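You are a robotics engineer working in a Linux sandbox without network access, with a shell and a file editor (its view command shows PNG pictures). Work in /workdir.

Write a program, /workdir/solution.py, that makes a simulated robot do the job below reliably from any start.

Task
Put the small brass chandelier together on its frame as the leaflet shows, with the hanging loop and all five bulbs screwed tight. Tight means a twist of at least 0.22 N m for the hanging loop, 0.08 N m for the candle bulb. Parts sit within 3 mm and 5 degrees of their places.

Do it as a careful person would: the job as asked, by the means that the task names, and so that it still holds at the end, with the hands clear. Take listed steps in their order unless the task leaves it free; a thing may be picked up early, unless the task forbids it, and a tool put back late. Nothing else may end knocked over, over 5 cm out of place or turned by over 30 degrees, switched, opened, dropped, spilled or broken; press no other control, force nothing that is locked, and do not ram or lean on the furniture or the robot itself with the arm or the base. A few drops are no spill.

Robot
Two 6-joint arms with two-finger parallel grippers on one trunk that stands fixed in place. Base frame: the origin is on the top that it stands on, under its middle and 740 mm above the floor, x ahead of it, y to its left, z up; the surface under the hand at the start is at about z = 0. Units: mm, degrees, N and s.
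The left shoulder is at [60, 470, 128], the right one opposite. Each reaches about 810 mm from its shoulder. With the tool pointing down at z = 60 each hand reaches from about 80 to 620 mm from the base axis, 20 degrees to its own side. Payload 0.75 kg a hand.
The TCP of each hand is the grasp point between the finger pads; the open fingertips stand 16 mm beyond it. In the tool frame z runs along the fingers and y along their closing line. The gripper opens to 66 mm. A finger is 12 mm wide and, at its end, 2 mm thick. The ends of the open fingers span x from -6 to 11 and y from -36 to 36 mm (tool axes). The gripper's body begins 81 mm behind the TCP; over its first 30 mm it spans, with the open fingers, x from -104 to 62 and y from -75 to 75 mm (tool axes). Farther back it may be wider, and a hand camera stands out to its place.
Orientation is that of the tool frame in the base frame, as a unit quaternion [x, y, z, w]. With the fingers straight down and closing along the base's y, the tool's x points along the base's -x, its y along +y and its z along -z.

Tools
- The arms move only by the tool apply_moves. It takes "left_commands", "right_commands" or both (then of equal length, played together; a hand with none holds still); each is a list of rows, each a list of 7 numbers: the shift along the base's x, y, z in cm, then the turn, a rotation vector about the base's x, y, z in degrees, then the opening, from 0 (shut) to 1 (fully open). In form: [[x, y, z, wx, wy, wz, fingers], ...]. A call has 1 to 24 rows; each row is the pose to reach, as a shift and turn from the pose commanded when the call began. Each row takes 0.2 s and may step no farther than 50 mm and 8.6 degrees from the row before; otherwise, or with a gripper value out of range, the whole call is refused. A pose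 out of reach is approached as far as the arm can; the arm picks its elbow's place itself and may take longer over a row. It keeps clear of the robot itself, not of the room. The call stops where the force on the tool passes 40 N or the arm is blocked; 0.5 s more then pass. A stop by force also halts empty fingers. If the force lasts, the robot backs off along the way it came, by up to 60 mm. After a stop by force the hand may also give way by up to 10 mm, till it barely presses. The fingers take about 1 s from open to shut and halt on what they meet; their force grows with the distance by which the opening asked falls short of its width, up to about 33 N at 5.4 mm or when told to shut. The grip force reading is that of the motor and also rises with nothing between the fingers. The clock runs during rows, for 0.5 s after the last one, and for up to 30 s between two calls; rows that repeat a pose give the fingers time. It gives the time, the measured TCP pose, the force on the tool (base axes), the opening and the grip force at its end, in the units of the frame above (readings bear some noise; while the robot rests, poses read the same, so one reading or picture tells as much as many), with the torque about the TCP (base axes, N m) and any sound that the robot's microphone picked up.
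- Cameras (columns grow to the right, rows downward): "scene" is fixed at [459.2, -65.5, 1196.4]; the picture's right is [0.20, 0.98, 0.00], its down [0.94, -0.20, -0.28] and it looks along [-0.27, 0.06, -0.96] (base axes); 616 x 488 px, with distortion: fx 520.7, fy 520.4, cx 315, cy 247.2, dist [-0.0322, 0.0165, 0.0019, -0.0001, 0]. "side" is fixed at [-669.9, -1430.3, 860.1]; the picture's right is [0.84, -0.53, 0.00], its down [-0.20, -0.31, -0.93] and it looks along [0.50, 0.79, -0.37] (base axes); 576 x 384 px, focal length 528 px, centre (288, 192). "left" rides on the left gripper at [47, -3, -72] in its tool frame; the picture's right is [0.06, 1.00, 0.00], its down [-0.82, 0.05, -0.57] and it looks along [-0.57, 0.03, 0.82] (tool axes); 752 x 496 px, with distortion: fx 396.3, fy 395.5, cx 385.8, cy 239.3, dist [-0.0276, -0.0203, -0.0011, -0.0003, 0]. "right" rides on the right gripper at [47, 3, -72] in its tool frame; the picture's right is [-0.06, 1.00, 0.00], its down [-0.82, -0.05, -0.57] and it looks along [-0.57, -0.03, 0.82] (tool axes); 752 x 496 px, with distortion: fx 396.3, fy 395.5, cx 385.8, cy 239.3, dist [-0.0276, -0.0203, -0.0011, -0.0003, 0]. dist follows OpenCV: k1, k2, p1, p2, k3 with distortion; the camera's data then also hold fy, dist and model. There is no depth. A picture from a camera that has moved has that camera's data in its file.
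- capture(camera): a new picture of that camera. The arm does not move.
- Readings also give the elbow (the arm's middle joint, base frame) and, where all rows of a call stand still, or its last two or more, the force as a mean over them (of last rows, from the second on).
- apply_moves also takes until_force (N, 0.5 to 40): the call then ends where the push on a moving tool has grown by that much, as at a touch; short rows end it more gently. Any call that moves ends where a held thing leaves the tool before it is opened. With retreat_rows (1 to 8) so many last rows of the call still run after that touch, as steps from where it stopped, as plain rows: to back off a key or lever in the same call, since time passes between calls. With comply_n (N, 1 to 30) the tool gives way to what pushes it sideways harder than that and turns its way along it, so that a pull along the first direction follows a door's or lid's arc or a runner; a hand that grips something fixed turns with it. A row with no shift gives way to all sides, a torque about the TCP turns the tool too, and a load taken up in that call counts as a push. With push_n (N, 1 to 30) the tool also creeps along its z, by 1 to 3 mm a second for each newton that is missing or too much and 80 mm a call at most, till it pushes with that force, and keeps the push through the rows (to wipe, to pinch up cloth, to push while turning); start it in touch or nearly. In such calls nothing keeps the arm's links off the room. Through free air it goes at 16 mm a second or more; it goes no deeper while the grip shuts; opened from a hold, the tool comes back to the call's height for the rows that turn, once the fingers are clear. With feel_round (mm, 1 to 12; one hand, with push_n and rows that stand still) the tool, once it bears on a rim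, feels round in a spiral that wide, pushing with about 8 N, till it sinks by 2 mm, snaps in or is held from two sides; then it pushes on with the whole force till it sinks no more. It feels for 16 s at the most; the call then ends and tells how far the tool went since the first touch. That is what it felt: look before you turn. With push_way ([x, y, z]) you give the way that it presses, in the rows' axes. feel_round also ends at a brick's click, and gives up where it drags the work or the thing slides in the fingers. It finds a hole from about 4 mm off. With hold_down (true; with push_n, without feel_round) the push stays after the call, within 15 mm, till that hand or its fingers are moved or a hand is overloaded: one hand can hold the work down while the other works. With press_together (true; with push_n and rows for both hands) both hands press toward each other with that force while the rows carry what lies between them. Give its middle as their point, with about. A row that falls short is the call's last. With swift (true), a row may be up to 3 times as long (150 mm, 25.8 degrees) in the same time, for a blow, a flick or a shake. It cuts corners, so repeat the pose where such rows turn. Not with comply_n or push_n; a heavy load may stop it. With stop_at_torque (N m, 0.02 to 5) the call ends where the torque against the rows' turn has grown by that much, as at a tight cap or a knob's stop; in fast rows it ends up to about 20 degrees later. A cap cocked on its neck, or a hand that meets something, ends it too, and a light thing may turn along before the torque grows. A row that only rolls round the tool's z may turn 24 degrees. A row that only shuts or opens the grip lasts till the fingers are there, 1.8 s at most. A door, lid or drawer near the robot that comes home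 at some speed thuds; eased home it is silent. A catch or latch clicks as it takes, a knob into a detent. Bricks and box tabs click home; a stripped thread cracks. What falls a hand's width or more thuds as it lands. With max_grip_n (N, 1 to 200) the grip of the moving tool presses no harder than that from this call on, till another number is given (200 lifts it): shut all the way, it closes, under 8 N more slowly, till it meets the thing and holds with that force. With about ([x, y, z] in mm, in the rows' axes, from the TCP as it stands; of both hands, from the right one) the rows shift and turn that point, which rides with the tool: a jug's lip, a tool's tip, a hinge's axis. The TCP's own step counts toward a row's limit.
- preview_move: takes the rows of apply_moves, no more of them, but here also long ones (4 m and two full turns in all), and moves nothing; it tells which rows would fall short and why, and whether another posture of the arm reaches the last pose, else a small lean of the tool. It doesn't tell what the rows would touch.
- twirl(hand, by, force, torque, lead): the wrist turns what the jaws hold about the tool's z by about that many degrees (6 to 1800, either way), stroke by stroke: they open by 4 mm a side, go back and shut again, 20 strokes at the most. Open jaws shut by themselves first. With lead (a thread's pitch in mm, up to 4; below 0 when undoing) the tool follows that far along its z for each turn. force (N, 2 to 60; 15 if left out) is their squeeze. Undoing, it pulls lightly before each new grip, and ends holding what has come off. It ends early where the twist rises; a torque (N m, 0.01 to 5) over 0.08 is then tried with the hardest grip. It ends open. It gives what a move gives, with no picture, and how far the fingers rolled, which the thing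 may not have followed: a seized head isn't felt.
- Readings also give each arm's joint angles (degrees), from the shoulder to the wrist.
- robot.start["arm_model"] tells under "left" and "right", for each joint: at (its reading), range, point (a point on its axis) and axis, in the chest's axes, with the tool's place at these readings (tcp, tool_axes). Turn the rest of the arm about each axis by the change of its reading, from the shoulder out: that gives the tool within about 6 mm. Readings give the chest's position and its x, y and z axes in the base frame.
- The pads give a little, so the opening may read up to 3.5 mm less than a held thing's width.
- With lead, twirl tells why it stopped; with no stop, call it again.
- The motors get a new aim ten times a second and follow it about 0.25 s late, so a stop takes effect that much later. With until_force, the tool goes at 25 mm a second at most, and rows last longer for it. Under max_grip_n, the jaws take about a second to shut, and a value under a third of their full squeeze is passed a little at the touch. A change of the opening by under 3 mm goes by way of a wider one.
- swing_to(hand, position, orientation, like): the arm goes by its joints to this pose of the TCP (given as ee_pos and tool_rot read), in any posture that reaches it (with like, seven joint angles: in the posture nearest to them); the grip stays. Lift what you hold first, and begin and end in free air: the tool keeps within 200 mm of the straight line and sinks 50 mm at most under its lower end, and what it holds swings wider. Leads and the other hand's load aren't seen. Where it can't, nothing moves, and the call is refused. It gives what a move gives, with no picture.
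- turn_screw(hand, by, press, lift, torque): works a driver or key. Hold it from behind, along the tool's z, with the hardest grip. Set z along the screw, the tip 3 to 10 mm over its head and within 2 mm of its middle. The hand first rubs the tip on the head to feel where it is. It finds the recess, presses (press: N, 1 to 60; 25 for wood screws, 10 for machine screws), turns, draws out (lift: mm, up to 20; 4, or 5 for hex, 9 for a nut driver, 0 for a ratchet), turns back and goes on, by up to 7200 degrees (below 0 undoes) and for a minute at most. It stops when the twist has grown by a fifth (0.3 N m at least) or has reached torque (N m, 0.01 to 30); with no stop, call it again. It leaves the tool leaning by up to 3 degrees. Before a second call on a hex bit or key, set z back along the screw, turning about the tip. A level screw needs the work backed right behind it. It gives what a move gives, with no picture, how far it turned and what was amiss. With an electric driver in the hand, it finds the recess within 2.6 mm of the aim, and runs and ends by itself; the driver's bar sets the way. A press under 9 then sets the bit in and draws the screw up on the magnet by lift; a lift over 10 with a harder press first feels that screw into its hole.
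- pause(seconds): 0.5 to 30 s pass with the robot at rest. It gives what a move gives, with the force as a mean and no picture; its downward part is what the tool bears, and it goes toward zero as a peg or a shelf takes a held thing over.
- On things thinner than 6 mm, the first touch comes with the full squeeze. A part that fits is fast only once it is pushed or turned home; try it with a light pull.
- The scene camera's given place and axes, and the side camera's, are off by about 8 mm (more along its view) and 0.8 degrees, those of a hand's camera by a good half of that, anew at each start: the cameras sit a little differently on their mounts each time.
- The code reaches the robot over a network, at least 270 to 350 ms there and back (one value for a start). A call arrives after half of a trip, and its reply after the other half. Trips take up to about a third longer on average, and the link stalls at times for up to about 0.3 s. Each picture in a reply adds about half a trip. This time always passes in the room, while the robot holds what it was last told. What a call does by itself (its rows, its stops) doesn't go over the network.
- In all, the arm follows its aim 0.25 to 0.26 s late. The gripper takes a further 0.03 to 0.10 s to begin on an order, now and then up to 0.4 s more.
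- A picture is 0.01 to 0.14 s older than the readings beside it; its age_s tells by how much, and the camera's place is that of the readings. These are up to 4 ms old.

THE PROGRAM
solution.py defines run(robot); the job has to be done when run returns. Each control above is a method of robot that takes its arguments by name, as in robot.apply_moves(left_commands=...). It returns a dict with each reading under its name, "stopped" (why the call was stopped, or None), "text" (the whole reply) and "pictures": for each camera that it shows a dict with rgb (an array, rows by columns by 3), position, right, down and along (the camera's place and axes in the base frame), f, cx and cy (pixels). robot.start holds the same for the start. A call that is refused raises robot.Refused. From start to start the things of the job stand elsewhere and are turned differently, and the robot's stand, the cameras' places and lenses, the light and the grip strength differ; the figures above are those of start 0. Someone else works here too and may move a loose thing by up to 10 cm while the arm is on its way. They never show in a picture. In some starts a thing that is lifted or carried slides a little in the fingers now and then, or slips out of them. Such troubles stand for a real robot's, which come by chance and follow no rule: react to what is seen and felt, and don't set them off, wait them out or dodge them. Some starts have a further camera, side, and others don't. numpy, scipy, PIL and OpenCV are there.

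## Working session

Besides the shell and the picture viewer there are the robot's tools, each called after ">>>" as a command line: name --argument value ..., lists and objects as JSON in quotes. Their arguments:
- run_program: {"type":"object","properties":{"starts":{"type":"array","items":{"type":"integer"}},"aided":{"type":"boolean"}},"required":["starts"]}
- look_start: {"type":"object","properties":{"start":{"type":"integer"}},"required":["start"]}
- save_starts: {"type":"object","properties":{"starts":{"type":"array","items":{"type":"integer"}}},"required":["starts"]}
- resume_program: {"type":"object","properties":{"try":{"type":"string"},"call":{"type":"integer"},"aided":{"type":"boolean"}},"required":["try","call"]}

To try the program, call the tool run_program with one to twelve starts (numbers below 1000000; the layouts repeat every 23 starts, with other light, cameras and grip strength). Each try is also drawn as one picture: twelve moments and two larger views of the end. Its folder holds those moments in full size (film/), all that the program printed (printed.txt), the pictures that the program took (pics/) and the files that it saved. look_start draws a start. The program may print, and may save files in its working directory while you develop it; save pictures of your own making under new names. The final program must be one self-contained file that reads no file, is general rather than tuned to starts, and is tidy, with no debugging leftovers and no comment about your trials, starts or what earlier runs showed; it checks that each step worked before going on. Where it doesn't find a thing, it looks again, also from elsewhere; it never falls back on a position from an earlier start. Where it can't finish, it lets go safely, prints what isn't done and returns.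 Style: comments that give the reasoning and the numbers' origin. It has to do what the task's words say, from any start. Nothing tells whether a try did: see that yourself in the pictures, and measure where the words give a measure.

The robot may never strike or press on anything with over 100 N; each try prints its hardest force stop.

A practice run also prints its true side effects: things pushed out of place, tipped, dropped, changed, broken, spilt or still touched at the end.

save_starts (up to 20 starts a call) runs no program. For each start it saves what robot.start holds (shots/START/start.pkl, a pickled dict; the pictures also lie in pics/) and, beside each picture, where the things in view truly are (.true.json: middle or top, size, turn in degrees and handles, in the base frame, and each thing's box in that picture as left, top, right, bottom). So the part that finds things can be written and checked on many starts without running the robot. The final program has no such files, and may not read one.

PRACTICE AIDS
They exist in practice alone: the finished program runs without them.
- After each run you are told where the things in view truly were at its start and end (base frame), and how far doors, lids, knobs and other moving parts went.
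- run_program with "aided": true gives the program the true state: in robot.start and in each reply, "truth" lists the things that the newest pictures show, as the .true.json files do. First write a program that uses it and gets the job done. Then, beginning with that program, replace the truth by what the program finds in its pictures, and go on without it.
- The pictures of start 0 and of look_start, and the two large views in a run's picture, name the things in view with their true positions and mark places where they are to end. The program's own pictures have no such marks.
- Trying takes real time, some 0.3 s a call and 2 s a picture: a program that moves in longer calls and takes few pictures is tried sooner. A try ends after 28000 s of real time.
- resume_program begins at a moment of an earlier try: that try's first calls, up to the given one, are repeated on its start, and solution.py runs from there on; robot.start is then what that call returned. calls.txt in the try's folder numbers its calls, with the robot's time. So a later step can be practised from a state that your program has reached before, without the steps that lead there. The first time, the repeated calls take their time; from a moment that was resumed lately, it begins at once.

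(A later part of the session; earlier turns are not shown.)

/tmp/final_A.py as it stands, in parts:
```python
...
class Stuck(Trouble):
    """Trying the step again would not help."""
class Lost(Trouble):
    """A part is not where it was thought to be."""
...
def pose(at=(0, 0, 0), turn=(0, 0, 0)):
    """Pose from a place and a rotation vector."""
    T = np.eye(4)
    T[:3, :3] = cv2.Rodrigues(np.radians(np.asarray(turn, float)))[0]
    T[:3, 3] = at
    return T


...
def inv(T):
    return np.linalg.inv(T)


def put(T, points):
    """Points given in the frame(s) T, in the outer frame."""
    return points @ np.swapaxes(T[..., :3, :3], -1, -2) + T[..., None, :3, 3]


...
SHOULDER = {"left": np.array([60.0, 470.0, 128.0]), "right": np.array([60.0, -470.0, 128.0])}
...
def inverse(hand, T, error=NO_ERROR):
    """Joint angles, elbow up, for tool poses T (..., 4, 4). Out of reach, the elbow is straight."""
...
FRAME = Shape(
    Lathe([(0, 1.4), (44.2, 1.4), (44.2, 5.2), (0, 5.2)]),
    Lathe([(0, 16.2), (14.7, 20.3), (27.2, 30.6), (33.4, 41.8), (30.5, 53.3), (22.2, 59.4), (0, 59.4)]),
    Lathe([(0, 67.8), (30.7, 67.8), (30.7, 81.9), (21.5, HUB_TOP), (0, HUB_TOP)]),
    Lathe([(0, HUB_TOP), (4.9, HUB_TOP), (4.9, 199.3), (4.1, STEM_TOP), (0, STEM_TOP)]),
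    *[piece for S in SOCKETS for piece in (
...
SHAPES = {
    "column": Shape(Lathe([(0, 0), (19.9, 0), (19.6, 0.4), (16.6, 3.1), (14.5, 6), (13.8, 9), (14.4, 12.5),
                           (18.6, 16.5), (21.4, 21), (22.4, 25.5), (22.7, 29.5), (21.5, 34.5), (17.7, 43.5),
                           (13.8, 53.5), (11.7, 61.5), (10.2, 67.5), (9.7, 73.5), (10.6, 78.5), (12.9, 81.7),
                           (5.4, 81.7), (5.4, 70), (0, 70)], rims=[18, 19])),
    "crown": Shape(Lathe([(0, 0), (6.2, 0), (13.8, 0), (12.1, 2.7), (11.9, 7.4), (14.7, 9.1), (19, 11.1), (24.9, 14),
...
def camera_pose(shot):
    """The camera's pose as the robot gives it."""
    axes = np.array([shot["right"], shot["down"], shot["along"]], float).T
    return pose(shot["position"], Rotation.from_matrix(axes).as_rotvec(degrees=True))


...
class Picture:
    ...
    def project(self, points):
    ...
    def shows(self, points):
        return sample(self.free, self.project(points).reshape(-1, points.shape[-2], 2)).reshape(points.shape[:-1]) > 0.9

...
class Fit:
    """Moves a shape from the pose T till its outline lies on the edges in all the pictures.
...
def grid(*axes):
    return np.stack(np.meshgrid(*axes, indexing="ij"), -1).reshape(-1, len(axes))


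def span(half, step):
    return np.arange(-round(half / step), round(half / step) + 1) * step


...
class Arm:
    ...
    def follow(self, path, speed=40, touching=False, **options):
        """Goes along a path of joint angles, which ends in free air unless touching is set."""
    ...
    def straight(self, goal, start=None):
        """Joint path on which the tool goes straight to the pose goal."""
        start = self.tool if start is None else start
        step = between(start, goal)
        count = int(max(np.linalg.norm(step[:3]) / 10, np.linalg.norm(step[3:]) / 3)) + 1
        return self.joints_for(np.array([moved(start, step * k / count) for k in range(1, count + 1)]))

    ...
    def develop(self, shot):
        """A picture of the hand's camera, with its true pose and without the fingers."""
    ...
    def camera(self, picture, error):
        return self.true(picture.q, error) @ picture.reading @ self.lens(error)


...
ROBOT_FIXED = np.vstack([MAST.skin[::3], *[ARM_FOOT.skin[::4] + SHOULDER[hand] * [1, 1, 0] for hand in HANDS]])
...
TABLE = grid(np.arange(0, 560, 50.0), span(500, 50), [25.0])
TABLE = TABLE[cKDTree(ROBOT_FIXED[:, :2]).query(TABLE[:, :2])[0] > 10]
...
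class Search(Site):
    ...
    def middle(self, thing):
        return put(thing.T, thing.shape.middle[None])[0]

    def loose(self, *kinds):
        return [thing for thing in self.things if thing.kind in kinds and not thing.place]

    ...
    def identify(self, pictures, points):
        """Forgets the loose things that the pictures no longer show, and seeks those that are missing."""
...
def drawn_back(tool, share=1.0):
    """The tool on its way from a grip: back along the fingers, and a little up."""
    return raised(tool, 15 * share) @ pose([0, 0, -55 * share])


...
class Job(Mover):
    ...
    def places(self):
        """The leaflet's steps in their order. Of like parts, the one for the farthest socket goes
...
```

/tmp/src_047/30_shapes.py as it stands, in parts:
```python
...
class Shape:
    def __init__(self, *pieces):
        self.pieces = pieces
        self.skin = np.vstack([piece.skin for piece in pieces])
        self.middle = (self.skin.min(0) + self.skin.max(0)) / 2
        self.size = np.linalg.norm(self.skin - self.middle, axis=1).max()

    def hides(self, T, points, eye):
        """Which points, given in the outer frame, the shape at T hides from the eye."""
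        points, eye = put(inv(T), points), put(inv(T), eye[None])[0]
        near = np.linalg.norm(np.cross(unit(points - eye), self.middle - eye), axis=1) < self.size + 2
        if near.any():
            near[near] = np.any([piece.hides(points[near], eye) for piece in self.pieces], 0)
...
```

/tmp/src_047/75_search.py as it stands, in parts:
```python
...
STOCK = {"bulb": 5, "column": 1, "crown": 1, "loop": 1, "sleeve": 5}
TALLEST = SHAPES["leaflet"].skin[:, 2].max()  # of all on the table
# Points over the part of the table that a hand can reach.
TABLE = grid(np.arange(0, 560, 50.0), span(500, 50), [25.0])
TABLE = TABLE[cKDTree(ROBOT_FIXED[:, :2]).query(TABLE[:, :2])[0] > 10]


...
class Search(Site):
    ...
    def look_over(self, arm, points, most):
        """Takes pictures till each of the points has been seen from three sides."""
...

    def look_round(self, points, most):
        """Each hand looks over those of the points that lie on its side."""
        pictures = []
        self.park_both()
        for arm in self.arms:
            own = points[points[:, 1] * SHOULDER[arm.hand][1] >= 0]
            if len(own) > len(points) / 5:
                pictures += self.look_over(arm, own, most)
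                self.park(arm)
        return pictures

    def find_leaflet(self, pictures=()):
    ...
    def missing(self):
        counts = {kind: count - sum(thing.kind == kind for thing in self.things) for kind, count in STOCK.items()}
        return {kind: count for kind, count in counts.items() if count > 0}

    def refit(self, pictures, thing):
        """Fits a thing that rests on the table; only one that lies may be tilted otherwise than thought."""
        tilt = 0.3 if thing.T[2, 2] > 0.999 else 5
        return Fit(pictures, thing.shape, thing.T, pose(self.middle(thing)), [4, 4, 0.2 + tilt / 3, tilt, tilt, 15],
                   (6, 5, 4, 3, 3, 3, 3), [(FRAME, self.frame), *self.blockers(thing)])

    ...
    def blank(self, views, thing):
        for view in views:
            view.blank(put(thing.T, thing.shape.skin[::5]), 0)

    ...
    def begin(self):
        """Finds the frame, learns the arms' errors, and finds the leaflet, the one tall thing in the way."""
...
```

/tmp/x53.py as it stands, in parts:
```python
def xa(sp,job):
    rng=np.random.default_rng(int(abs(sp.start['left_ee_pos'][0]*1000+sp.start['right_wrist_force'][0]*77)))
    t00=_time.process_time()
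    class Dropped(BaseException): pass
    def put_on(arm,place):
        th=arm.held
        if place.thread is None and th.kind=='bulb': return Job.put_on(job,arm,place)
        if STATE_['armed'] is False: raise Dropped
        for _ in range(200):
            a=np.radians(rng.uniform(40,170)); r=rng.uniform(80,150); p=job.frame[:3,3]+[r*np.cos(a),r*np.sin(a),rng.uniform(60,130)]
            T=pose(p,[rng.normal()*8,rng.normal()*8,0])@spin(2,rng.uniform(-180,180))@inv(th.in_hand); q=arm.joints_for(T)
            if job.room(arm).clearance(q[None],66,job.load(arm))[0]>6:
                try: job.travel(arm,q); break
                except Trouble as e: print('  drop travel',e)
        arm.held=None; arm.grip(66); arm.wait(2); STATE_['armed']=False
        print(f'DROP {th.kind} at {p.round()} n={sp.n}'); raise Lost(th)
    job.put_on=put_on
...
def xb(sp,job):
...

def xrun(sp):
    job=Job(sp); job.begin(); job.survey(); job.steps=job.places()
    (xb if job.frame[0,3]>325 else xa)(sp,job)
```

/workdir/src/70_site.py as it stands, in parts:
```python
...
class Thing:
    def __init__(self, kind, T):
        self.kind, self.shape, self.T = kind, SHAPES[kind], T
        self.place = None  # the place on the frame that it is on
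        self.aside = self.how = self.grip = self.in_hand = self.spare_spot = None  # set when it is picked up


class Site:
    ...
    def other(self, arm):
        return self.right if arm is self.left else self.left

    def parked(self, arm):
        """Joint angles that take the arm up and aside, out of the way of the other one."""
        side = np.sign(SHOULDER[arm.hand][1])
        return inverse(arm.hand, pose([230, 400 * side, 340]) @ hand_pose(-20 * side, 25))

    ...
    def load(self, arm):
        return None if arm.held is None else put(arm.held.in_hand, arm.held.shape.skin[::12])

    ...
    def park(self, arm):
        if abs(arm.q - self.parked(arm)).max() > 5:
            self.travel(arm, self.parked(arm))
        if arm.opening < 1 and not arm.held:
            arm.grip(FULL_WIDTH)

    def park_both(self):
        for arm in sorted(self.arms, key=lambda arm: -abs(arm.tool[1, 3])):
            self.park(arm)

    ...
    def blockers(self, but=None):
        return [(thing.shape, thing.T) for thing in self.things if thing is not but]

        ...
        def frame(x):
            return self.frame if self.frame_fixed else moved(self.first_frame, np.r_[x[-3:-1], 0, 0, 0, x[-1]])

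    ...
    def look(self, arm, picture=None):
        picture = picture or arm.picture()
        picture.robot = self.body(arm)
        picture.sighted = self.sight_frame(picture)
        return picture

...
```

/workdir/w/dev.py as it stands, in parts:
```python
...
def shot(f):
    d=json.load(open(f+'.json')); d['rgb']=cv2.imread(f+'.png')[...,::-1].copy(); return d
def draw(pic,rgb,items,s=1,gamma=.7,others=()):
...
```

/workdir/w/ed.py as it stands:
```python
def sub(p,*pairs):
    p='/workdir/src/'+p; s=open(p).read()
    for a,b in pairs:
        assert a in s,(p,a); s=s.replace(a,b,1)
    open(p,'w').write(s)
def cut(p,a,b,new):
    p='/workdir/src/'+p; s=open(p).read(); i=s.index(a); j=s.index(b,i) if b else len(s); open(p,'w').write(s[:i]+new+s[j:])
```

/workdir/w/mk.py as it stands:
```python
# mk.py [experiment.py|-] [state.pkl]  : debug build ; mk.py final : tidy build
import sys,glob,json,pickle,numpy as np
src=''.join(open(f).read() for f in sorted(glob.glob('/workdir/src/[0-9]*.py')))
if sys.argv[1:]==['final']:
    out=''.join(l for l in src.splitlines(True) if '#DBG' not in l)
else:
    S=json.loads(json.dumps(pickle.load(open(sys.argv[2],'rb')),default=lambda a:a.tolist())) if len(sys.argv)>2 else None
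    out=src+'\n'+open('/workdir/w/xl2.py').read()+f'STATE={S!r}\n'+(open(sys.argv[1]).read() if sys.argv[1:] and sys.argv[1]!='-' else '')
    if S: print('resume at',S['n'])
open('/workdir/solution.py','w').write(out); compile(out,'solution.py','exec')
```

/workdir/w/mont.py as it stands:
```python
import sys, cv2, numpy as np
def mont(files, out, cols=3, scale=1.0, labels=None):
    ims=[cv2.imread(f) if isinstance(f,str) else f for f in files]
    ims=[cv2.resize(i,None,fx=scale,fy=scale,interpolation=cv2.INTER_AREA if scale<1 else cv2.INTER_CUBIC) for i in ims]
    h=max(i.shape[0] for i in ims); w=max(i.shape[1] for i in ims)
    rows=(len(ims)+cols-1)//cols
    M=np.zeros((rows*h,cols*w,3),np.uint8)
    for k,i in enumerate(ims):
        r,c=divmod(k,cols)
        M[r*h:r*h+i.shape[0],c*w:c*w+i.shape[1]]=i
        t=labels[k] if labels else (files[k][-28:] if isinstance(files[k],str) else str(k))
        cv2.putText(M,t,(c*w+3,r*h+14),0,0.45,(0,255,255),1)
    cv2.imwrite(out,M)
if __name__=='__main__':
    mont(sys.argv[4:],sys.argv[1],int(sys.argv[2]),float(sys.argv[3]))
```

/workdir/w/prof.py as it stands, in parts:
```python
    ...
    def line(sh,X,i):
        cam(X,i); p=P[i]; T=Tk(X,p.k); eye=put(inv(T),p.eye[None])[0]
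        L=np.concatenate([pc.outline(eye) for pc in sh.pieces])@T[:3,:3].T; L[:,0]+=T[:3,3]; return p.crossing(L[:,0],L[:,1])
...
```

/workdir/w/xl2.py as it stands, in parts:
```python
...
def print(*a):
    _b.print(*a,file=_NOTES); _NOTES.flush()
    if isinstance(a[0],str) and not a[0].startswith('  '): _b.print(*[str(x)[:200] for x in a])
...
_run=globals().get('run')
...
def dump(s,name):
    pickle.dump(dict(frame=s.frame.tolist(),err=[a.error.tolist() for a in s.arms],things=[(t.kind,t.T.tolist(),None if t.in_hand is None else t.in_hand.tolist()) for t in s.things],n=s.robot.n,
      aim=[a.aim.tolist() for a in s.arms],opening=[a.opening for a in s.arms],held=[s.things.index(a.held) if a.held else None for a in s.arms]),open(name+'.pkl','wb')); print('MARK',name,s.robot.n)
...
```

```bash
cd /workdir; export OMP_NUM_THREADS=1; cat > /tmp/t70.py <<'E'
exec(open('/workdir/w/dev.py').read())
def note(*a,**k): print(*[np.round(x,2) if isinstance(x,(float,np.ndarray)) else x for x in a])
class R:
    start=pickle.load(open('/workdir/shots/30003/start.pkl','rb'))
job=Job(R); job.frame=job.first_frame=pose([300,10,0]); job.frame_fixed=True
d='/workdir/runs/048_start30003/pics/'
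fs=sorted(f[:-4] for f in os.listdir(d) if f.endswith('png') and not f.startswith('000') and 'scene' not in f)
P={}
for f in fs:
    n=int(f[:3])
    if 76<n<145: continue
    arm=job.left if 'left' in f else job.right; s=shot(d+f)
    o=job.other(arm); o.q=job.parked(o)
    arm.reading=camera_pose(s)@inv(arm.mount); arm.q=inverse(arm.hand,arm.reading)
    P[n]=job.look(arm,arm.develop(s)); P[n].file=d+f
out={}
for n,p in P.items():
    out[n]=dict(file=p.file,T=p.arm.camera(p,p.arm.error),robot=p.robot,free=p.free>.5,sighted=p.sighted)
print([(n,int(p['sighted'])) for n,p in out.items()]); print([a.error for a in job.arms])
pickle.dump(dict(P=out,err=[a.error for a in job.arms]),open('/tmp/p30003.pkl','wb'))
E
time python3 /tmp/t70.py
cat > /tmp/t71.py <<'E'
exec(open('/workdir/w/dev.py').read())
def note(*a,**k): print(*[np.round(x,2) if isinstance(x,(float,np.ndarray)) else x for x in a])
class R:
    start=pickle.load(open('/workdir/shots/30003/start.pkl','rb'))
job=Job(R); job.frame=job.first_frame=pose([300,10,0]); job.frame_fixed=True
D=pickle.load(open('/tmp/p30003.pkl','rb')); P={}
for a,e in zip(job.arms,D['err']): a.error=e
for n,x in D['P'].items():
    p=Picture(shot(x['file'])); p.T=x['T']; p.robot=x['robot']; p.free=x['free'].astype(np.float32); p.file=x['file']; P[n]=p
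def pics(a,b): return [p for n,p in P.items() if a<=n<=b]
job.things=[Thing('leaflet',pose([517,-238,0],[0,0,-98]))]
job.identify(pics(40,76),TABLE)
for t in list(job.things):
    if t.kind=='column': t.T=pose([300,10,86.3]); t.place=1
    if t.kind=='crown': t.T=pose([300,10,168]); t.place=1
    if t.kind=='loop': job.things.remove(t)
if __name__=='__main__':
    print('-----'); t=time.time()
    job.identify(pics(174,239),TABLE); print(time.time()-t)
    th=job.loose('loop')
    if th:
        th=th[0]; ims=[]
        for p in pics(174,239):
            f=Fit([p],th.shape,th.T,th.T,[.01]*6,(3,),[(FRAME,job.frame),*job.blockers(th)])
            if f.seen:
                print(p.file[-12:],f.seen,f.hits); u=p.project(job.middle(th)[None])[0]*3
                im=draw(p,shot(p.file)['rgb'],[(th.shape,th.T)],3,others=[(FRAME,job.frame),*job.blockers(th)])
                ims.append(cv2.getRectSubPix(im,(350,350),tuple(map(float,u))))
        ims=(ims+[0*ims[0]]*12)[:12]
        cv2.imwrite('/tmp/m.png',np.vstack([np.hstack(ims[i:i+4]) for i in range(0,12,4)]))
E
time python3 /tmp/t71.py
```

```text
[(8, 1), (12, 1), (16, 1), (19, 1), (21, 1), (25, 1), (29, 1), (32, 1), (34, 1), (37, 1), (41, 1), (43, 1), (46, 1), (48, 0), (51, 1), (53, 1), (56, 1), (60, 1), (62, 1), (65, 1), (67, 0), (70, 1), (72, 1), (75, 0), (148, 1), (151, 1), (153, 1), (155, 1), (159, 1), (161, 1), (163, 1), (165, 1), (168, 1), (170, 1), (174, 1), (176, 1), (178, 1), (180, 1), (183, 1), (185, 1), (187, 1), (190, 1), (193, 1), (195, 1), (197, 1), (199, 1), (201, 1), (205, 1), (209, 1), (211, 1), (213, 0), (215, 1), (217, 1), (219, 0), (222, 0), (226, 1), (228, 1), (230, 1), (232, 1), (235, 1), (237, 1), (239, 0), (258, 0), (260, 1), (262, 1), (264, 0), (268, 1), (270, 1), (272, 1), (274, 1), (277, 1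), (279, 1), (282, 1), (286, 1), (288, 1), (290, 1), (292, 1), (294, 0), (296, 1), (298, 1), (302, 0), (304, 1), (306, 1), (308, 1), (310, 0), (312, 1), (314, 1), (318, 1), (320, 1), (322, 1), (324, 1), (326, 1), (328, 0), (330, 1), (333, 0), (335, 1), (338, 1), (340, 1), (342, 1), (344, 0), (347, 1)]
[array([ 7.92, -2.3 ,  0.06,  0.28,  0.28, -0.55, -0.4 ,  0.24,  2.4 ,  2.08,  0.06, -6.68,  0.72,  3.47, -0.06, -0.04,  0.  ]), array([-2.98,  1.16, -1.33, -0.08,  0.09,  0.29, -0.14,  0.07, -1.1 , -1.05, -0.35, -2.5 ,  0.17,  4.  , -0.24, -0.38, -0.01])]
found column [383.17 212.82  40.61] up 1.0 score 0.63 359 0.96
found bulb [ 320.95 -302.32   51.77] up 1.0 score 0.51 137 0.94
found bulb [ 301.16 -239.5    51.79] up 1.0 score 0.48 145 0.94
found bulb [ 228.1  -227.79   51.78] up 1.0 score 0.45 158 0.92
found crown [343.69 332.52  11.65] up 1.0 score 0.65 220 0.92
found sleeve [237.66 232.66  28.48] up 1.0 score 0.62 464 0.91
found bulb [ 247.91 -290.86   51.72] up 1.0 score 0.44 148 0.9
found sleeve [300.37 201.81  28.52] up 1.0 score 0.61 430 0.88
found sleeve [266.48 443.56  28.63] up 1.0 score 0.48 166 0.87
found bulb [ 267.91 -353.76   51.7 ] up 1.0 score 0.5 173 0.87
found sleeve [169.41 294.49  28.6 ] up 1.0 score 0.61 282 0.87
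found sleeve [233.59 353.25  28.54] up 1.0 score 0.57 284 0.87
found loop [330.21 417.79  26.24] up 1.0 score 0.44 183 0.87
holder [ 279.44 -280.91   -0.63] 812 0.97
-----
  busy [ 320. -240.   25.] 0.39256224
  busy [ 220. -220.   25.] 0.3803911
  busy [ 340. -300.   25.] 0.3786923
  busy [ 260. -370.   25.] 0.30889362
  not loop [ 220.36 -234.43    7.28] up -0.18 score 0.17 29 0.72
  not loop [ 301.08 -241.42   28.47] up 0.87 score 0.18 63 0.49
  not loop [ 219.79 -233.13   12.07] up 0.02 score 0.21 45 0.73
found loop [ 221.79 -231.97   23.97] up -0.87 score 0.24 56 0.66
125.89509868621826
ics/176_left 2 2
ics/180_left 2 2
ics/183_left 10 6
cs/193_right 5 4
cs/197_right 3 2
cs/205_right 4 0
ics/215_left 7 7
cs/228_right 6 2
cs/230_right 6 1
cs/232_right 9 8
real	0m51.514s
user	0m50.538s
sys	0m0.595s

real	2m33.808s
user	2m32.889s
sys	0m0.723s
```

```bash
cd /workdir; export OMP_NUM_THREADS=1; cat /tmp/t60.py; cat /tmp/t19.py; cat w/ed.py; sed -n 1,22p src/82_slide.py; cat > /tmp/t72.py <<'E'
exec(open('/workdir/w/dev.py').read())
ims=[]
for st in (30003,0,5,9,12,17):
    s=shot(f'/workdir/shots/{st}/pics/000_scene'); p=Picture(s)
    X=grid(np.arange(1000,-300,-4.),np.arange(900,-900,-4.),[0]); u=p.project(X).reshape(325,450,2).astype(np.float32)
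    im=cv2.remap(s['rgb'][...,::-1].copy(),u[...,0],u[...,1],1)
    for x in range(-200,1000,100): cv2.line(im,(0,(1000-x)//4),(8,(1000-x)//4),(0,0,255)); cv2.putText(im,str(x),(10,(1000-x)//4+3),0,.3,(0,0,255))
    cv2.rectangle(im,(100,(1000-550)//4),(350,250),(0,255,255)); cv2.rectangle(im,(75,(1000-700)//4),(375,275),(255,0,255)); ims.append(im)
cv2.imwrite('/tmp/m.png',np.vstack([np.hstack(ims[:3]),np.hstack(ims[3:])]))
E
python3 /tmp/t72.py
```

```text
import sys; sys.path.insert(0,'/tmp')
from t19 import *
def case(st,idx,T,n=8):
    s=world(st); s.steps=PL=s.places(); pl=PL[idx]
    for p in PL[:idx]:
        t=next(t for t in s.things if t.kind==p.kind and not t.place); t.place=p; p.thing=t; p.done=True; t.T=p.seat
    def pick(place,arm,thing,T,how,grip): route(arm,T@grip,66); thing.T=T; s.th=thing; log.append('s' if thing is th else 'c')
    def pb(arm):
        T=s.th.spare_spot; s.th.T=T
    def spot(arm,thing):
        T=thing.T
        if thing.kind=='crown' and 0<T[2,2]<.7: thing.T=pose([*T[:2,3],0])
        return True
    def route(arm,tool,w):
        arm.q=s.parked(arm)
        try: s.room(arm).route(arm.joints_for(drawn_back(tool)),w,None,s.rng)
        except Trouble: log.append('[noroute]')
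    def push(arm,thing,w,start,end):
        route(arm,start,w)
        d=(end-start)[:3,3]; thing.T=pose(d-unit(d)*8)@thing.T; log.append(s.kind_)
    log=[]; s.pick=pick; s.set_down=pb; s.spot=spot; s.slide=push
    mine=[t for t in s.things if t.kind==pl.kind and not t.place]; th=mine[0]
    for t in mine[1:]: s.things.remove(t)
    th.T=T(s,th) if callable(T) else T
    if th.T is None: return None
    p0=s.middle(th); up=th.T[2,2]; t0=time.time()
    try:
        for k in range(n):
            w=s.choose_grip(pl)
            if w: route(w[0],w[2]@w[4],66); r='ok'; break
            try: s.shift_part(pl)
            except Lost: pass
        else: r='LOOPS'
    except Trouble as e: r='STUCK'
    d=p0-s.frame[:3,3]
    print(f'{r:5} L{st} {pl.kind} up {up:.2f} at {p0[:2].round()} r {np.hypot(*d[:2]):.0f} a {np.degrees(np.arctan2(d[1],d[0])):.0f} {"".join(log)} end {s.middle(th)[:2].round()} {time.time()-t0:.0f}s',flush=True)
    return r
def sampler(rng,where):
    def f(s,th):
        for _ in range(300):
            if where=='frame': a=np.radians(rng.uniform(20,200)); xy=s.frame[:2,3]+rng.uniform(60,190)*np.array([np.cos(a),np.sin(a)])
            elif where=='mast': a=np.radians(rng.uniform(-20,100)); xy=rng.uniform(65,120)*np.array([np.cos(a),np.sin(a)])
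            elif where=='foot': a=np.radians(rng.uniform(-110,20)); xy=np.array([60,470])+rng.uniform(115,190)*np.array([np.cos(a),np.sin(a)])
            elif where=='far': xy=np.array([rng.uniform(450,600),rng.uniform(0,550)])
            else: xy=np.array([rng.uniform(60,520),rng.uniform(60,540)])
            L=LYING[th.kind]; U=L[rng.integers(len(L))]
            if th.kind=='crown': U=[U,np.eye(4),L[-1]][rng.integers(3)]
            T=pose([*xy,0])@U
            cl=np.vstack([put(t.T,t.shape.skin) for t in s.things if t is not th]+[put(s.frame,FRAME.skin),ROBOT_FIXED])
            leaf=next(t for t in s.things if t.kind=='leaflet'); q=put(inv(leaf.T),np.array([[*xy,0]]))[0]
            if abs(q[0])<215 and abs(q[1])<100: continue
            if cKDTree(cl).query(put(T,th.shape.skin[::3]))[0].min()>3: return T
    return f
if __name__=='__main__':
    where,n=sys.argv[1],int(sys.argv[2]); 
    for idx in map(int,sys.argv[3:]):
        R=[]
        for i in range(n):
            rng=np.random.default_rng([int(os.environ.get('SEED',1)),idx,i])
            while 1:
                st=rng.integers(23)
                if not world(st).missing(): break
            print(i,end=' '); R.append(case(st,idx,sampler(rng,where)))
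        print('==',where,idx,R.count('ok'),'of',len(R))
import sys; sys.path.insert(0,'/workdir/w')
from fake import *
import dev; dev.note=lambda *a,**k: print('  ',*[round(x,2) if isinstance(x,float) else x for x in a]) if V else None
V=int(os.environ.get('V',1))
def world(st):
    s=Job(Fake(st)); s.frame=pose([350 if st in(9,12) else 300,10,0]); s.floor=0
    for t in truth(st):
        k=NAMES.get(t['name'],t['name'].split()[-1]); c=np.array(t['centre']); yaw=t.get('yaw',t.get('turn'))
        if abs(c[1])>540 or k not in SHAPES: continue
        T=pose([c[0],c[1],12],[0,0,yaw])@spin(1,90)@pose([0,0,-29]) if t.get('tilt',0)>45 else pose([c[0],c[1],8 if k=='bulb' else 0],[0,0,yaw])
        s.things.append(Thing(k,T))
    return s
if __name__=='__main__':
  rng=np.random.default_rng(int(os.environ.get('SEED',1)))
  for idx in map(int,sys.argv[2:]):
    for i in range(int(sys.argv[1])):
        st=rng.integers(23); s=world(st); PL=s.places(); pl=PL[idx]
        if s.missing(): continue
        for p in PL[:idx]:
            t=next(t for t in s.things if t.kind==p.kind and not t.place); t.place=p; t.T=p.seat
        def pick(place,arm,thing,T,how,grip): thing.T=T; s.th=thing
        def pb(arm):
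            T=s.th.spare_spot; s.th.T=T
            if s.th.kind=='crown' and 0<T[2,2]<.5: s.th.T=pose([*T[:2,3],0])@max(LYING['crown'],key=lambda U:U[:3,2]@T[:3,2])
        s.pick=pick; s.set_down=pb; s.spot=lambda *a:True
        mine=[t for t in s.things if t.kind==pl.kind and not t.place]; th=mine[0]; T0=th.T
        for t in mine[1:]: s.things.remove(t)
        while 1:
            xy=T0[:2,3]+rng.normal(size=2)*60; L=(STANDING if os.environ.get('ST') else LYING)[pl.kind]; th.T=pose([*xy,0])@L[-1 if os.environ.get('UP') else rng.integers(len(L))]
            if s.room(s.left,th).tree.query(put(th.T,th.shape.skin[::10]))[0].min()>3: break
        print(st,pl.kind,xy.round(),end=' ' if not V else '\n'); t0=time.time()
        try:
            for k in range(4):
                if s.choose_grip(pl): print('   ok',k,round(time.time()-t0)); break
                s.shift_part(pl)
            else: print('   !!!! loops')
        except Trouble as e: print('   !!!!',e)
def sub(p,*pairs):
    p='/workdir/src/'+p; s=open(p).read()
    for a,b in pairs:
        assert a in s,(p,a); s=s.replace(a,b,1)
    open(p,'w').write(s)
def cut(p,a,b,new):
    p='/workdir/src/'+p; s=open(p).read(); i=s.index(a); j=s.index(b,i) if b else len(s); open(p,'w').write(s[:i]+new+s[j:])


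# -------------------------------------------- sliding a part out into the open

FINGER_END = pose([2.5, 0, 16])  # in the tool frame
# Ways to hold the hand about that point; their directions are some 10 degrees apart.
TIPS = np.concatenate([hand_pose(yaw, pitch) @ spin(2, FULL_TURN[::2]) @ inv(FINGER_END)
                       for pitch in range(0, 71, 10) for yaw in np.arange(0, 360, 600 / max(pitch, 1))])
# A hold on a part: how surely the part follows the hand, the fingers' opening, tool poses and their scores.
Hold = namedtuple("Hold", "sureness width tools score")


def hold_at(room, point, hands, sureness, width=0):
    """The hold with those of the hand's poses that get the fingers' ends to a point best."""
    tools = pose(point) @ hands
    tools = tools[room.clearance(room.arm.joints_for(tools), width, limit=3) > 2]
    score = rate(room, [drawn_back(tools), drawn_back(tools, 0.5), tools], width)
    order = np.argsort(-score)[:min(100, (score > 0).sum())]
    return Hold(sureness, width, tools[order], score[order])


def pinches(room, thing):
```

View /tmp/m.png

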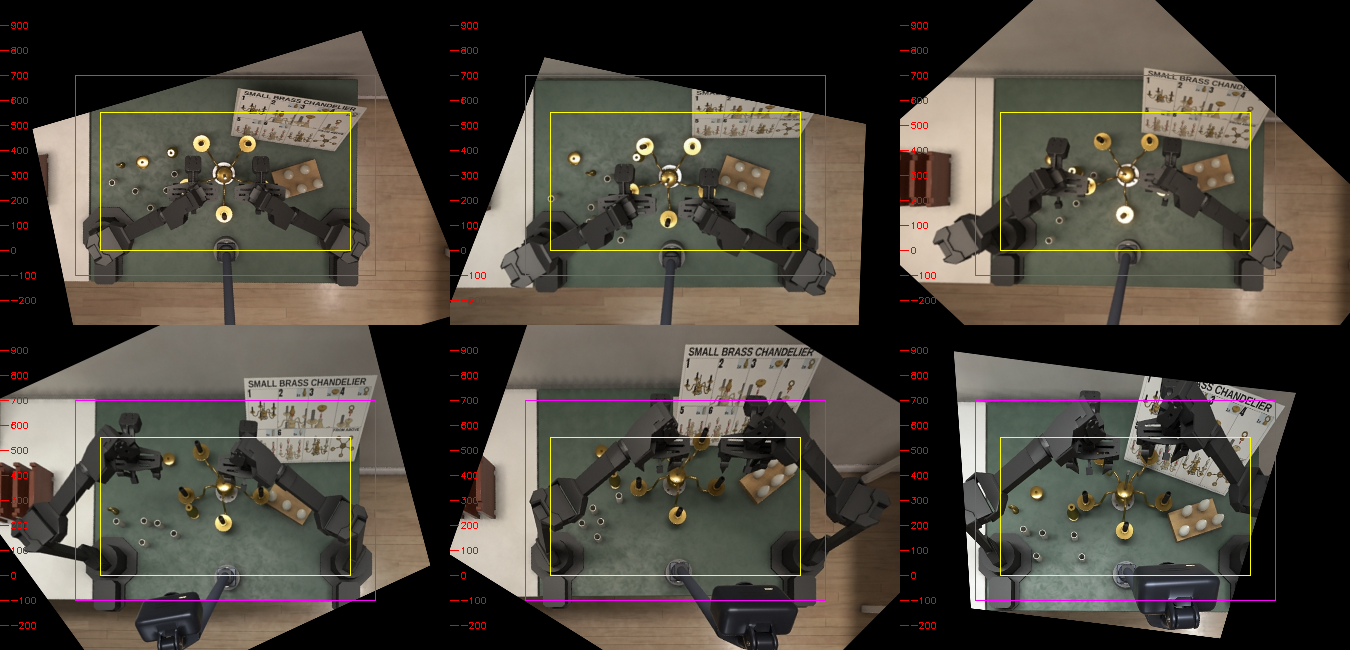

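```bash
cd /workdir; export OMP_NUM_THREADS=1; sed -n 150,240p src/75_search.py | cut -c1-170; python3 - <<'E'
import sys; sys.path.insert(0,'/workdir/w')
from ed import *
sub('75_search.py',
('''# Points over the part of the table that a hand can reach.
TABLE = grid(np.arange(0, 560, 50.0), span(500, 50), [25.0])
TABLE = TABLE[cKDTree(ROBOT_FIXED[:, :2]).query(TABLE[:, :2])[0] > 10]
''','''# Points over the table: over the part that the hands reach well, and over the rim, to which a part may roll.
WHOLE_TABLE = grid(np.arange(-100, 710, 50.0), span(550, 50), [25.0])
WHOLE_TABLE = WHOLE_TABLE[cKDTree(ROBOT_FIXED[:, :2]).query(WHOLE_TABLE[:, :2])[0] > 10]
WELL_IN_REACH = (abs(WHOLE_TABLE[:, :2] - [275, 0]) <= [275, 500]).all(1)
TABLE, RIM = WHOLE_TABLE[WELL_IN_REACH], WHOLE_TABLE[~WELL_IN_REACH]
'''))
sub('30_shapes.py',
('''        self.size = np.linalg.norm(self.skin - self.middle, axis=1).max()
''','''        self.size = np.linalg.norm(self.skin - self.middle, axis=1).max()

    def encloses(self, T, points):
        """Which points, given in the outer frame, lie within the convex outline of the shape at T."""
        planes = ConvexHull(self.skin).equations
        return (put(inv(T), points) @ planes[:, :3].T + planes[:, 3]).max(1) < 0
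'''))
E
```

```text
                   (6, 5, 4, 3, 3, 3, 3), [(FRAME, self.frame), *self.blockers(thing)])

    def seek(self, pictures, views, rests, points):
        """Adds those of the missing parts that rest near the points in one of these ways."""
        fits = []
        for kind in self.missing():
            shape = SHAPES[kind]
            for score, T in likely(views, shape, rests[kind], points, 3, STOCK[kind] + 3):
                if score > 0.15:
                    alike = rests[kind][np.linalg.norm((rests[kind] - T)[:, :3, :3], axis=(1, 2)) < 0.8]  # 33 degrees
                    for score, T in likely(views, shape, alike, put(T, shape.middle[None]), 1, 1):
                        fits.append((self.refit(pictures, Thing(kind, T)), kind, score))
        for fit, kind, score in sorted(fits, key=lambda found: -found[0].share):
            thing = Thing(kind, fit.T)
            apart = all(np.linalg.norm(self.middle(thing) - self.middle(other)) > 22 for other in self.things
                        if other.kind in STOCK)
            # Of a true part's outline mostly four fifths lie on edges, of a chance likeness under two
            # thirds, and that has a low score as well.
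            true = fit.share > (0.66 if score < 0.37 else 0.58) and fit.hits > 35 and score > 0.22
            if true and apart and kind in self.missing():
                note("found", kind, self.middle(thing), "up", thing.T[2, 2], "score", score, fit.seen, fit.share)  #DBG
                self.things.append(thing)
                self.blank(views, thing)
            elif apart and fit.share > 0.45:  #DBG
                note("  not", kind, self.middle(thing), "up", thing.T[2, 2], "score", score, fit.seen, fit.share)  #DBG

    def blank(self, views, thing):
        for view in views:
            view.blank(put(thing.T, thing.shape.skin[::5]), 0)

    def identify(self, pictures, points):
        """Forgets the loose things that the pictures no longer show, and seeks those that are missing."""
        views = [self.uncluttered(picture) for picture in pictures]
        for thing in self.loose(*STOCK, "holder"):
            fit = self.refit(pictures, thing)
            if fit.seen > 60 and fit.share < 0.45:
                note("gone", thing.kind, thing.T[:3, 3], fit.seen, fit.share)  #DBG
                self.things.remove(thing)
            elif thing.kind in STOCK:
                self.blank(views, thing)
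        self.seek(pictures, views, STANDING, points)
        bulbs = [thing.T[:3, 3] for thing in self.loose("bulb") if thing.T[2, 2] > 0.9]
        if bulbs and not self.loose("holder"):
            for _, T in likely(views, SHAPES["holder"], spin(2, span(90, 3)), np.mean(bulbs, 0)[None], 3, 1):
                fit = self.refit(pictures, Thing("holder", T))
                note("holder", fit.T[:3, 3], fit.seen, fit.share)  #DBG
                if fit.share > 0.5:
                    self.things.append(Thing("holder", fit.T))
        # The more ways to rest there are, the longer the search; so the likeliest spots come first.
        spots = busy_spots(views, points, 4) if self.missing() else ()
        for rests in (LYING, LEANING):
            for spot in spots:
                self.seek(pictures, views, rests, spot[None])
        self.seek(pictures, views, LYING, points)

    def survey(self, near=None):
        """Looks for all missing parts, first near a point if one is given, then everywhere and from new sides."""
        pictures = []
        for reach in (150, 300, np.inf, np.inf) if near is not None else (np.inf,) * 3:
            points = TABLE if near is None else TABLE[np.linalg.norm((TABLE - near)[:, :2], axis=1) < reach]
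            self.park_both()
            self.floor = SHAPES["bulb"].skin[:, 2].max() + 10  # the tallest loose part, in its holder
            pictures = pictures[-14:] + self.look_round(points, 7)
            self.floor = 0.0
            for picture in pictures:
                picture.T = picture.arm.camera(picture, picture.arm.error)
            self.frame_fixed = True
            self.identify(pictures, points)
            if not self.missing():
                return
        raise Stuck("not found: " + ", ".join(self.missing()))

    def begin(self):
        """Finds the frame, learns the arms' errors, and finds the leaflet, the one tall thing in the way."""
        self.floor = TALLEST
        overview, pictures = self.find_frame(), []
        for arm in self.arms:
            pictures += self.learn_arm(arm)
            self.park(arm)
        for picture in pictures:
            picture.T = picture.arm.camera(picture, picture.arm.error)
        overview.T = self.frame @ inv(self.first_frame) @ overview.T
        note("frame", self.frame[:3, 3], [int(picture.sighted) for picture in pictures])  #DBG
        self.find_leaflet([overview, *pictures])
```

```bash
cd /workdir; export OMP_NUM_THREADS=1; python3 - <<'E'
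import sys; sys.path.insert(0,'/workdir/w')
from ed import *
sub('70_site.py',('''        self.place = None  # the place on the frame that it is on
''','''        self.place = None  # the place on the frame that it is on
        self.doubtful = False  # it may be a chance likeness
'''))
sub('75_search.py',
('''    def seek(self, pictures, views, rests, points):
''','''    def has_room(self, thing):
        """A part can't lie within another thing, but for a bulb's foot (a tenth of its skin) in the holder."""
        skin = put(thing.T, thing.shape.skin[::5])
        near = [other for other in self.things
                if np.linalg.norm(self.middle(thing) - self.middle(other)) < thing.shape.size + other.shape.size]
        if any(other.kind in STOCK and np.linalg.norm(self.middle(thing) - self.middle(other)) < 22 for other in near):
            return False
        return sum(other.shape.encloses(other.T, skin).mean() for other in near) < 0.25

    def seek(self, pictures, views, rests, points):
'''),
('''            apart = all(np.linalg.norm(self.middle(thing) - self.middle(other)) > 22 for other in self.things
                        if other.kind in STOCK)
''',''),
('''            if true and apart and kind in self.missing():
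''','''            if true and kind in self.missing() and self.has_room(thing):
                thing.doubtful = fit.share < 0.75 or fit.hits < 70
'''),
('elif apart and fit.share > 0.45:','elif fit.share > 0.45 and self.has_room(thing):'),
('''        # The more ways to rest there are,''','''        for holder in self.loose("holder") if "bulb" not in self.missing() else ():
            self.blank(views, holder)
        # The more ways to rest there are,'''),
('''    def look_round(self, points, most):
        """Each hand looks over those of the points that lie on its side."""
        pictures = []
        self.park_both()
        for arm in self.arms:
            own = points[points[:, 1] * SHOULDER[arm.hand][1] >= 0]
            if len(own) > len(points) / 5:
                pictures += self.look_over(arm, own, most)
                self.park(arm)
        return pictures
''','''    def look_round(self, points, most, floor=TALLEST_PART + 10):
        """Each hand looks over those of the points that lie on its side. It stays above what may stand there unseen."""
        pictures = []
        self.park_both()
        self.floor = floor
        try:
            for arm in self.arms:
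                own = points[points[:, 1] * SHOULDER[arm.hand][1] >= 0]
                if len(own) > len(points) / 5:
                    pictures += self.look_over(arm, own, most)
                    self.park(arm)
        finally:
            self.floor = 0.0
        return pictures
'''),
('''            self.floor = TALLEST
            pictures = [*pictures, *self.look_round(points + [0, 0, 100], 3)]
            self.floor = 0.0
''','''            pictures = [*pictures, *self.look_round(points + [0, 0, 100], 3, TALLEST)]
'''),
('''# Points over the table: over''','''TALLEST_PART = SHAPES["bulb"].skin[:, 2].max()
# Points over the table: over'''))
cut('75_search.py','    def survey(self, near=None):','    def begin(self):','''    def confirm(self, thing, pictures):
        """Looks at a doubtful part from new sides, where a chance likeness does not hold. Returns those pictures."""
        close = self.look_round(put(thing.T, thing.shape.skin[::40]), 5)
        fit = self.refit(close, thing)
        note("confirm", thing.kind, self.middle(thing), len(close), fit.seen, fit.share)  #DBG
        if fit.share > 0.5 and fit.hits > 25:
            thing.T, thing.doubtful = self.refit(pictures + close, thing).T, False
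        else:
            self.things.remove(thing)
        return close

    def survey(self, near=None):
        """Looks for all missing parts: in widening rings if a point is given, then everywhere and from new sides."""
        first, pictures = [TABLE], []
        if near is not None:
            far = np.linalg.norm((WHOLE_TABLE - near)[:, :2], axis=1)
            first = [WHOLE_TABLE[(far >= inner) & (far < outer)] for inner, outer in ((0, 150), (0, 300), (275, 450))]
        for points in (*first, TABLE, RIM, TABLE):
            pictures = pictures[-14:] + self.look_round(points, 7)
            for picture in pictures:
                picture.T = picture.arm.camera(picture, picture.arm.error)
            self.frame_fixed = True
            self.identify(pictures, points)
            for thing in self.loose(*STOCK):
                if thing.doubtful:
                    pictures += self.confirm(thing, pictures)
            if not self.missing():
                return
        raise Stuck("not found: " + ", ".join(self.missing()))

''')
E
cat > /tmp/t73.py <<'E'
import sys; sys.path.insert(0,'/tmp')
from t71 import *
print('bulbs in holder',[round(job.loose('holder')[0].shape.encloses(job.loose('holder')[0].T,put(b.T,b.shape.skin[::5])).mean(),2) for b in job.loose('bulb')])
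far=np.linalg.norm((WHOLE_TABLE-[300,10,0])[:,:2],axis=1)
for ps,pts in ((pics(174,239),WHOLE_TABLE[(far>=275)&(far<450)]),(pics(286,347),RIM)):
    print('-----'); t=time.time(); job.identify(ps,pts); print(time.time()-t)
    print([int(p.shows(np.array([[635.,45,8]]))[0]) for p in ps])
    for t in job.loose('loop'): job.things.remove(t)
E
python3 /tmp/t73.py > /tmp/o73 2>&1 &
sed -i "s/            else: xy=np.array(\[rng.uniform(60,520)/            elif where=='rim': xy=np.array([rng.uniform(570,665),rng.uniform(-30,500)])\n            else: xy=np.array([rng.uniform(60,520)/" /tmp/t60.py; V=0 timeout 280 python3 /tmp/t60.py rim 8 2 0 1; wait; tail -n +15 /tmp/o73
```

```text
0 ok    L14 loop up -0.19 at [611. 193.] r 361 a 30 d end [507. 253.] 7s
1 ok    L14 loop up -0.19 at [576. 357.] r 444 a 52  end [576. 357.] 0s
2 ok    L17 loop up -0.19 at [611. 459.] r 546 a 55  end [611. 459.] 0s
3 ok    L22 loop up -0.19 at [581. 241.] r 363 a 39  end [581. 241.] 0s
4 ok    L11 loop up -0.19 at [655.  70.] r 361 a 10 ds end [ 60. 180.] 3s
5 ok    L4 loop up -0.19 at [635. 142.] r 360 a 21 h end [531. 202.] 5s
6 ok    L4 loop up -0.19 at [620. 137.] r 344 a 22 d end [516. 197.] 7s
7 ok    L22 loop up -0.19 at [609. 403.] r 500 a 52 d end [489. 403.] 7s
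== rim 2 8 of 8
0 ok    L10 column up -0.19 at [660.  46.] r 362 a 6 hs end [ 60. 150.] 8s
1 ok    L22 column up -0.19 at [591. 399.] r 486 a 53 s end [420. 420.] 4s
2 ok    L12 column up -0.19 at [620. 177.] r 318 a 32 s end [420. 420.] 2s
3 ok    L22 column up 0.09 at [627. 372.] r 488 a 48  end [627. 372.] 1s
4 ok    L4 column up 0.09 at [603. 113.] r 320 a 19 s end [ 60. 150.] 3s
5 ok    L2 column up 0.09 at [585. 425.] r 503 a 56  end [585. 425.] 1s
6 ok    L19 column up -0.19 at [632. 371.] r 491 a 47  end [632. 371.] 1s
7 ok    L1 column up 0.09 at [622. 183.] r 365 a 28  end [622. 183.] 1s
== rim 0 8 of 8
0 ok    L11 crown up 1.00 at [628. 239.] r 400 a 35  end [628. 239.] 1s
1 ok    L8 crown up 1.00 at [624. 284.] r 425 a 40  end [624. 284.] 1s
2 ok    L22 crown up -1.00 at [594. 219.] r 361 a 35 s end [423. 431.] 3s
3 ok    L21 crown up -1.00 at [663.  44.] r 365 a 5 hs end [417. 409.] 5s
4 ok    L21 crown up 0.57 at [623. 438.] r 536 a 53  end [623. 438.] 1s
5 ok    L2 crown up 1.00 at [591. 417.] r 500 a 54  end [591. 417.] 1s
6 ok    L17 crown up -1.00 at [617. 485.] r 571 a 56 s end [417. 379.] 2s
7 ok    L11 crown up 1.00 at [652. 295.] r 453 a 39  end [652. 295.] 1s
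== rim 1 8 of 8
bulbs in holder [np.float64(0.08), np.float64(0.08), np.float64(0.08), np.float64(0.08), np.float64(0.08)]
-----
  busy [620.  40.  25.] 0.45544702
  busy [620.  80.  25.] 0.28523833
  busy [ 340. -300.   25.] 0.24744065
  busy [ 350. -350.   25.] 0.19805272
found loop [634.86  44.37   7.71] up -0.22 score 0.51 268 0.88
28.96670413017273
[1, 0, 0, 0, 0, 0, 0, 1, 1, 1, 1, 1, 0, 1, 0, 0, 1, 0, 0, 0, 0, 0, 0, 1, 0, 0, 1, 0]
-----
gone bulb [ 320.94 -302.32    7.92] 458 0.18
gone bulb [ 301.18 -239.51    7.94] 495 0.13
gone bulb [ 228.09 -227.8     7.93] 342 0.07
gone bulb [ 247.88 -290.88    7.87] 401 0.14
gone holder [ 279.44 -280.91   -0.63] 2120 0.19
  not loop [603.52 547.92  26.31] up 1.0 score 0.19 73 0.59
  not loop [544.75 547.91  26.31] up 1.0 score 0.18 79 0.49
holder [ 285.83 -319.2    -0.6 ] 2018 0.45
  busy [620.  40.  25.] 0.4938112
  busy [220. 530.  25.] 0.26161507
  busy [430. 540.  25.] 0.2598209
  busy [620.  80.  25.] 0.25874296
found loop [634.93  44.64   7.42] up -0.21 score 0.52 254 0.84
90.35073351860046
[1, 0, 0, 0, 0, 0, 0, 0, 0, 0, 0, 0, 1, 1, 1, 1, 1, 0, 0, 0, 0, 1, 0, 1, 0, 0, 0, 0]
```

```bash
cd /workdir; export OMP_NUM_THREADS=1; python3 - <<'E'
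import pickle
s=open('/tmp/x53.py').read()
s=s[:s.index('def xb(')]
s=s.replace("a=np.radians(rng.uniform(40,170)); r=rng.uniform(80,150); p=job.frame[:3,3]+[r*np.cos(a),r*np.sin(a),rng.uniform(60,130)]","p=np.array([rng.uniform(595,630),rng.uniform(40,250),rng.uniform(25,45)])")
s=s.replace("[rng.normal()*8,rng.normal()*8,0]","[rng.choice([-1,1])*rng.uniform(35,60),rng.normal()*15,0]").replace('range(200)','range(3000)')
s=s.replace("n={sp.n}'); raise Lost(th)","n={sp.n}'); arm.follow(arm.straight(drawn_back(arm.tool))); th.T=pose([450,200,60]); raise Lost(th)")
x=pickle.load(open('/workdir/shots/30003/start.pkl','rb'))['left_ee_pos']
s+=f'''
def xrun(sp):
    if np.allclose(sp.start['left_ee_pos'],{list(map(float,x))},atol=1): return _run(sp)
    job=Job(sp); job.begin(); job.survey(); job.steps=job.places(); xa(sp,job)
'''
open('/tmp/x54.py','w').write(s)
E
python3 w/mk.py /tmp/x54.py
```

```text
(no output)
```

>>> run_program --starts '[30003,4]'

```text
start 30003: the program ran to its end; ended at 1543 s after 709 calls; force stops 0; side effects: none; picture: runs/050_start30003/film.png
truly, at the start (base frame, mm): brass column middle [383.0, 213.0, 41.0], turned -98.0 degrees; brass crown middle [344.0, 333.0, 12.0], turned -121.0 degrees; candle sleeve middle [266.0, 443.0, 29.0], turned -78.0 degrees; candle sleeve middle [238.0, 233.0, 29.0], turned -117.0 degrees; candle sleeve middle [169.0, 294.0, 29.0], turned -77.0 degrees; candle sleeve middle [234.0, 353.0, 29.0], turned -73.0 degrees; candle sleeve middle [300.0, 202.0, 29.0], turned -62.0 degrees; hanging loop middle [330.0, 418.0, 27.0], turned -111.0 degrees; candle bulb middle [228.0, -228.0, 52.0], turned -73.0 degrees; candle bulb middle [248.0, -291.0, 52.0], turned -73.0 degrees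; candle bulb middle [268.0, -354.0, 52.0], turned -73.0 degrees; candle bulb middle [301.0, -239.0, 52.0], turned -73.0 degrees; candle bulb middle [321.0, -302.0, 52.0], turned -73.0 degrees; bulb holder middle [279.0, -281.0, 11.0], turned -73.0 degrees; leaflet middle [517.0, -238.0, 133.0], turned -98.0 degrees
truly, at the end (base frame, mm): brass column middle [300.0, 9.0, 127.0], turned -52.0 degrees; brass crown middle [299.0, 10.0, 180.0], turned 60.0 degrees; candle sleeve middle [255.0, -131.0, 123.0], turned -35.0 degrees; candle sleeve middle [152.0, 10.0, 123.0], turned -109.0 degrees; candle sleeve middle [254.0, 151.0, 123.0], turned -67.0 degrees; candle sleeve middle [419.0, 98.0, 123.0], turned -52.0 degrees; candle sleeve middle [420.0, -77.0, 123.0], turned -7.0 degrees; hanging loop middle [300.0, 10.0, 219.0], turned -26.0 degrees; candle bulb middle [152.0, 10.0, 182.0], turned 16.0 degrees; candle bulb middle [254.0, -131.0, 182.0], turned 60.0 degrees; candle bulb middle [420.0, -77.0, 182.0], turned 94.0 degrees; candle bulb middle [254.0, 151.0, 182.0], turned -99.0 degrees; candle bulb middle [420.0, 97.0, 182.0], turned -116.0 degrees; bulb holder middle [279.0, -281.0, 11.0], turned -73.0 degrees; leaflet middle [517.0, -238.0, 133.0], turned -98.0 degrees; tall side middle [270.0, 724.0, 51.0], turned 0.0 degrees
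The chandelier is put together.
cpu 98 calls 709

start 4: the program ran to its end; ended at 785 s after 311 calls; force stops 0; side effects: none; picture: runs/050_start4/film.png
truly, at the start (base frame, mm): brass column middle [395.0, 188.0, 41.0], turned -64.0 degrees; brass crown middle [332.0, 353.0, 12.0], turned -105.0 degrees; candle sleeve middle [201.0, 436.0, 29.0], turned -111.0 degrees; candle sleeve middle [57.0, 282.0, 29.0], turned -71.0 degrees; candle sleeve middle [205.0, 167.0, 29.0], turned -111.0 degrees; candle sleeve middle [229.0, 338.0, 29.0], turned -82.0 degrees; candle sleeve middle [316.0, 216.0, 29.0], turned -78.0 degrees; hanging loop middle [328.0, 472.0, 27.0], turned -129.0 degrees; candle bulb middle [230.0, -206.0, 52.0], turned -97.0 degrees; candle bulb middle [222.0, -271.0, 52.0], turned -97.0 degrees; candle bulb middle [214.0, -337.0, 52.0], turned -97.0 degrees; candle bulb middle [292.0, -247.0, 52.0], turned -97.0 degrees; candle bulb middle [284.0, -312.0, 52.0], turned -97.0 degrees; bulb holder middle [255.0, -275.0, 11.0], turned -97.0 degrees; leaflet middle [525.0, -285.0, 133.0], turned -97.0 degrees
truly, at the end (base frame, mm): brass column middle [63.0, 151.0, 41.0], turned -172.0 degrees; brass crown middle [395.0, 422.0, 12.0], turned -154.0 degrees; candle sleeve middle [201.0, 436.0, 29.0], turned -111.0 degrees; candle sleeve middle [57.0, 282.0, 29.0], turned -71.0 degrees; candle sleeve middle [205.0, 167.0, 29.0], turned -111.0 degrees; candle sleeve middle [229.0, 338.0, 29.0], turned -82.0 degrees; candle sleeve middle [316.0, 216.0, 29.0], turned -78.0 degrees; hanging loop middle [508.0, 251.0, 8.0], turned 177.0 degrees; candle bulb middle [230.0, -206.0, 52.0], turned -97.0 degrees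; candle bulb middle [222.0, -271.0, 52.0], turned -97.0 degrees; candle bulb middle [214.0, -337.0, 52.0], turned -97.0 degrees; candle bulb middle [292.0, -247.0, 52.0], turned -97.0 degrees; candle bulb middle [284.0, -312.0, 52.0], turned -97.0 degrees; bulb holder middle [255.0, -275.0, 11.0], turned -97.0 degrees; leaflet middle [525.0, -285.0, 133.0], turned -97.0 degrees; tall side middle [270.0, 724.0, 51.0], turned 0.0 degrees
DROP loop at [624. 221.  27.] n=75
hanging loop: the loop is not where it was
hanging loop: the loop is not where it was
RECOVERED loop calls 66 cpu 26
DROP column at [601. 112.  38.] n=150
column: the column is not where it was
RECOVERED column calls 43 cpu 12
crown: the crown is not where it was
DROP crown at [597. 176.  27.] n=225
crown: the crown is not where it was
crown: the crown is not where it was
RECOVERED crown calls 112 cpu 82
cpu 173 calls 311
```

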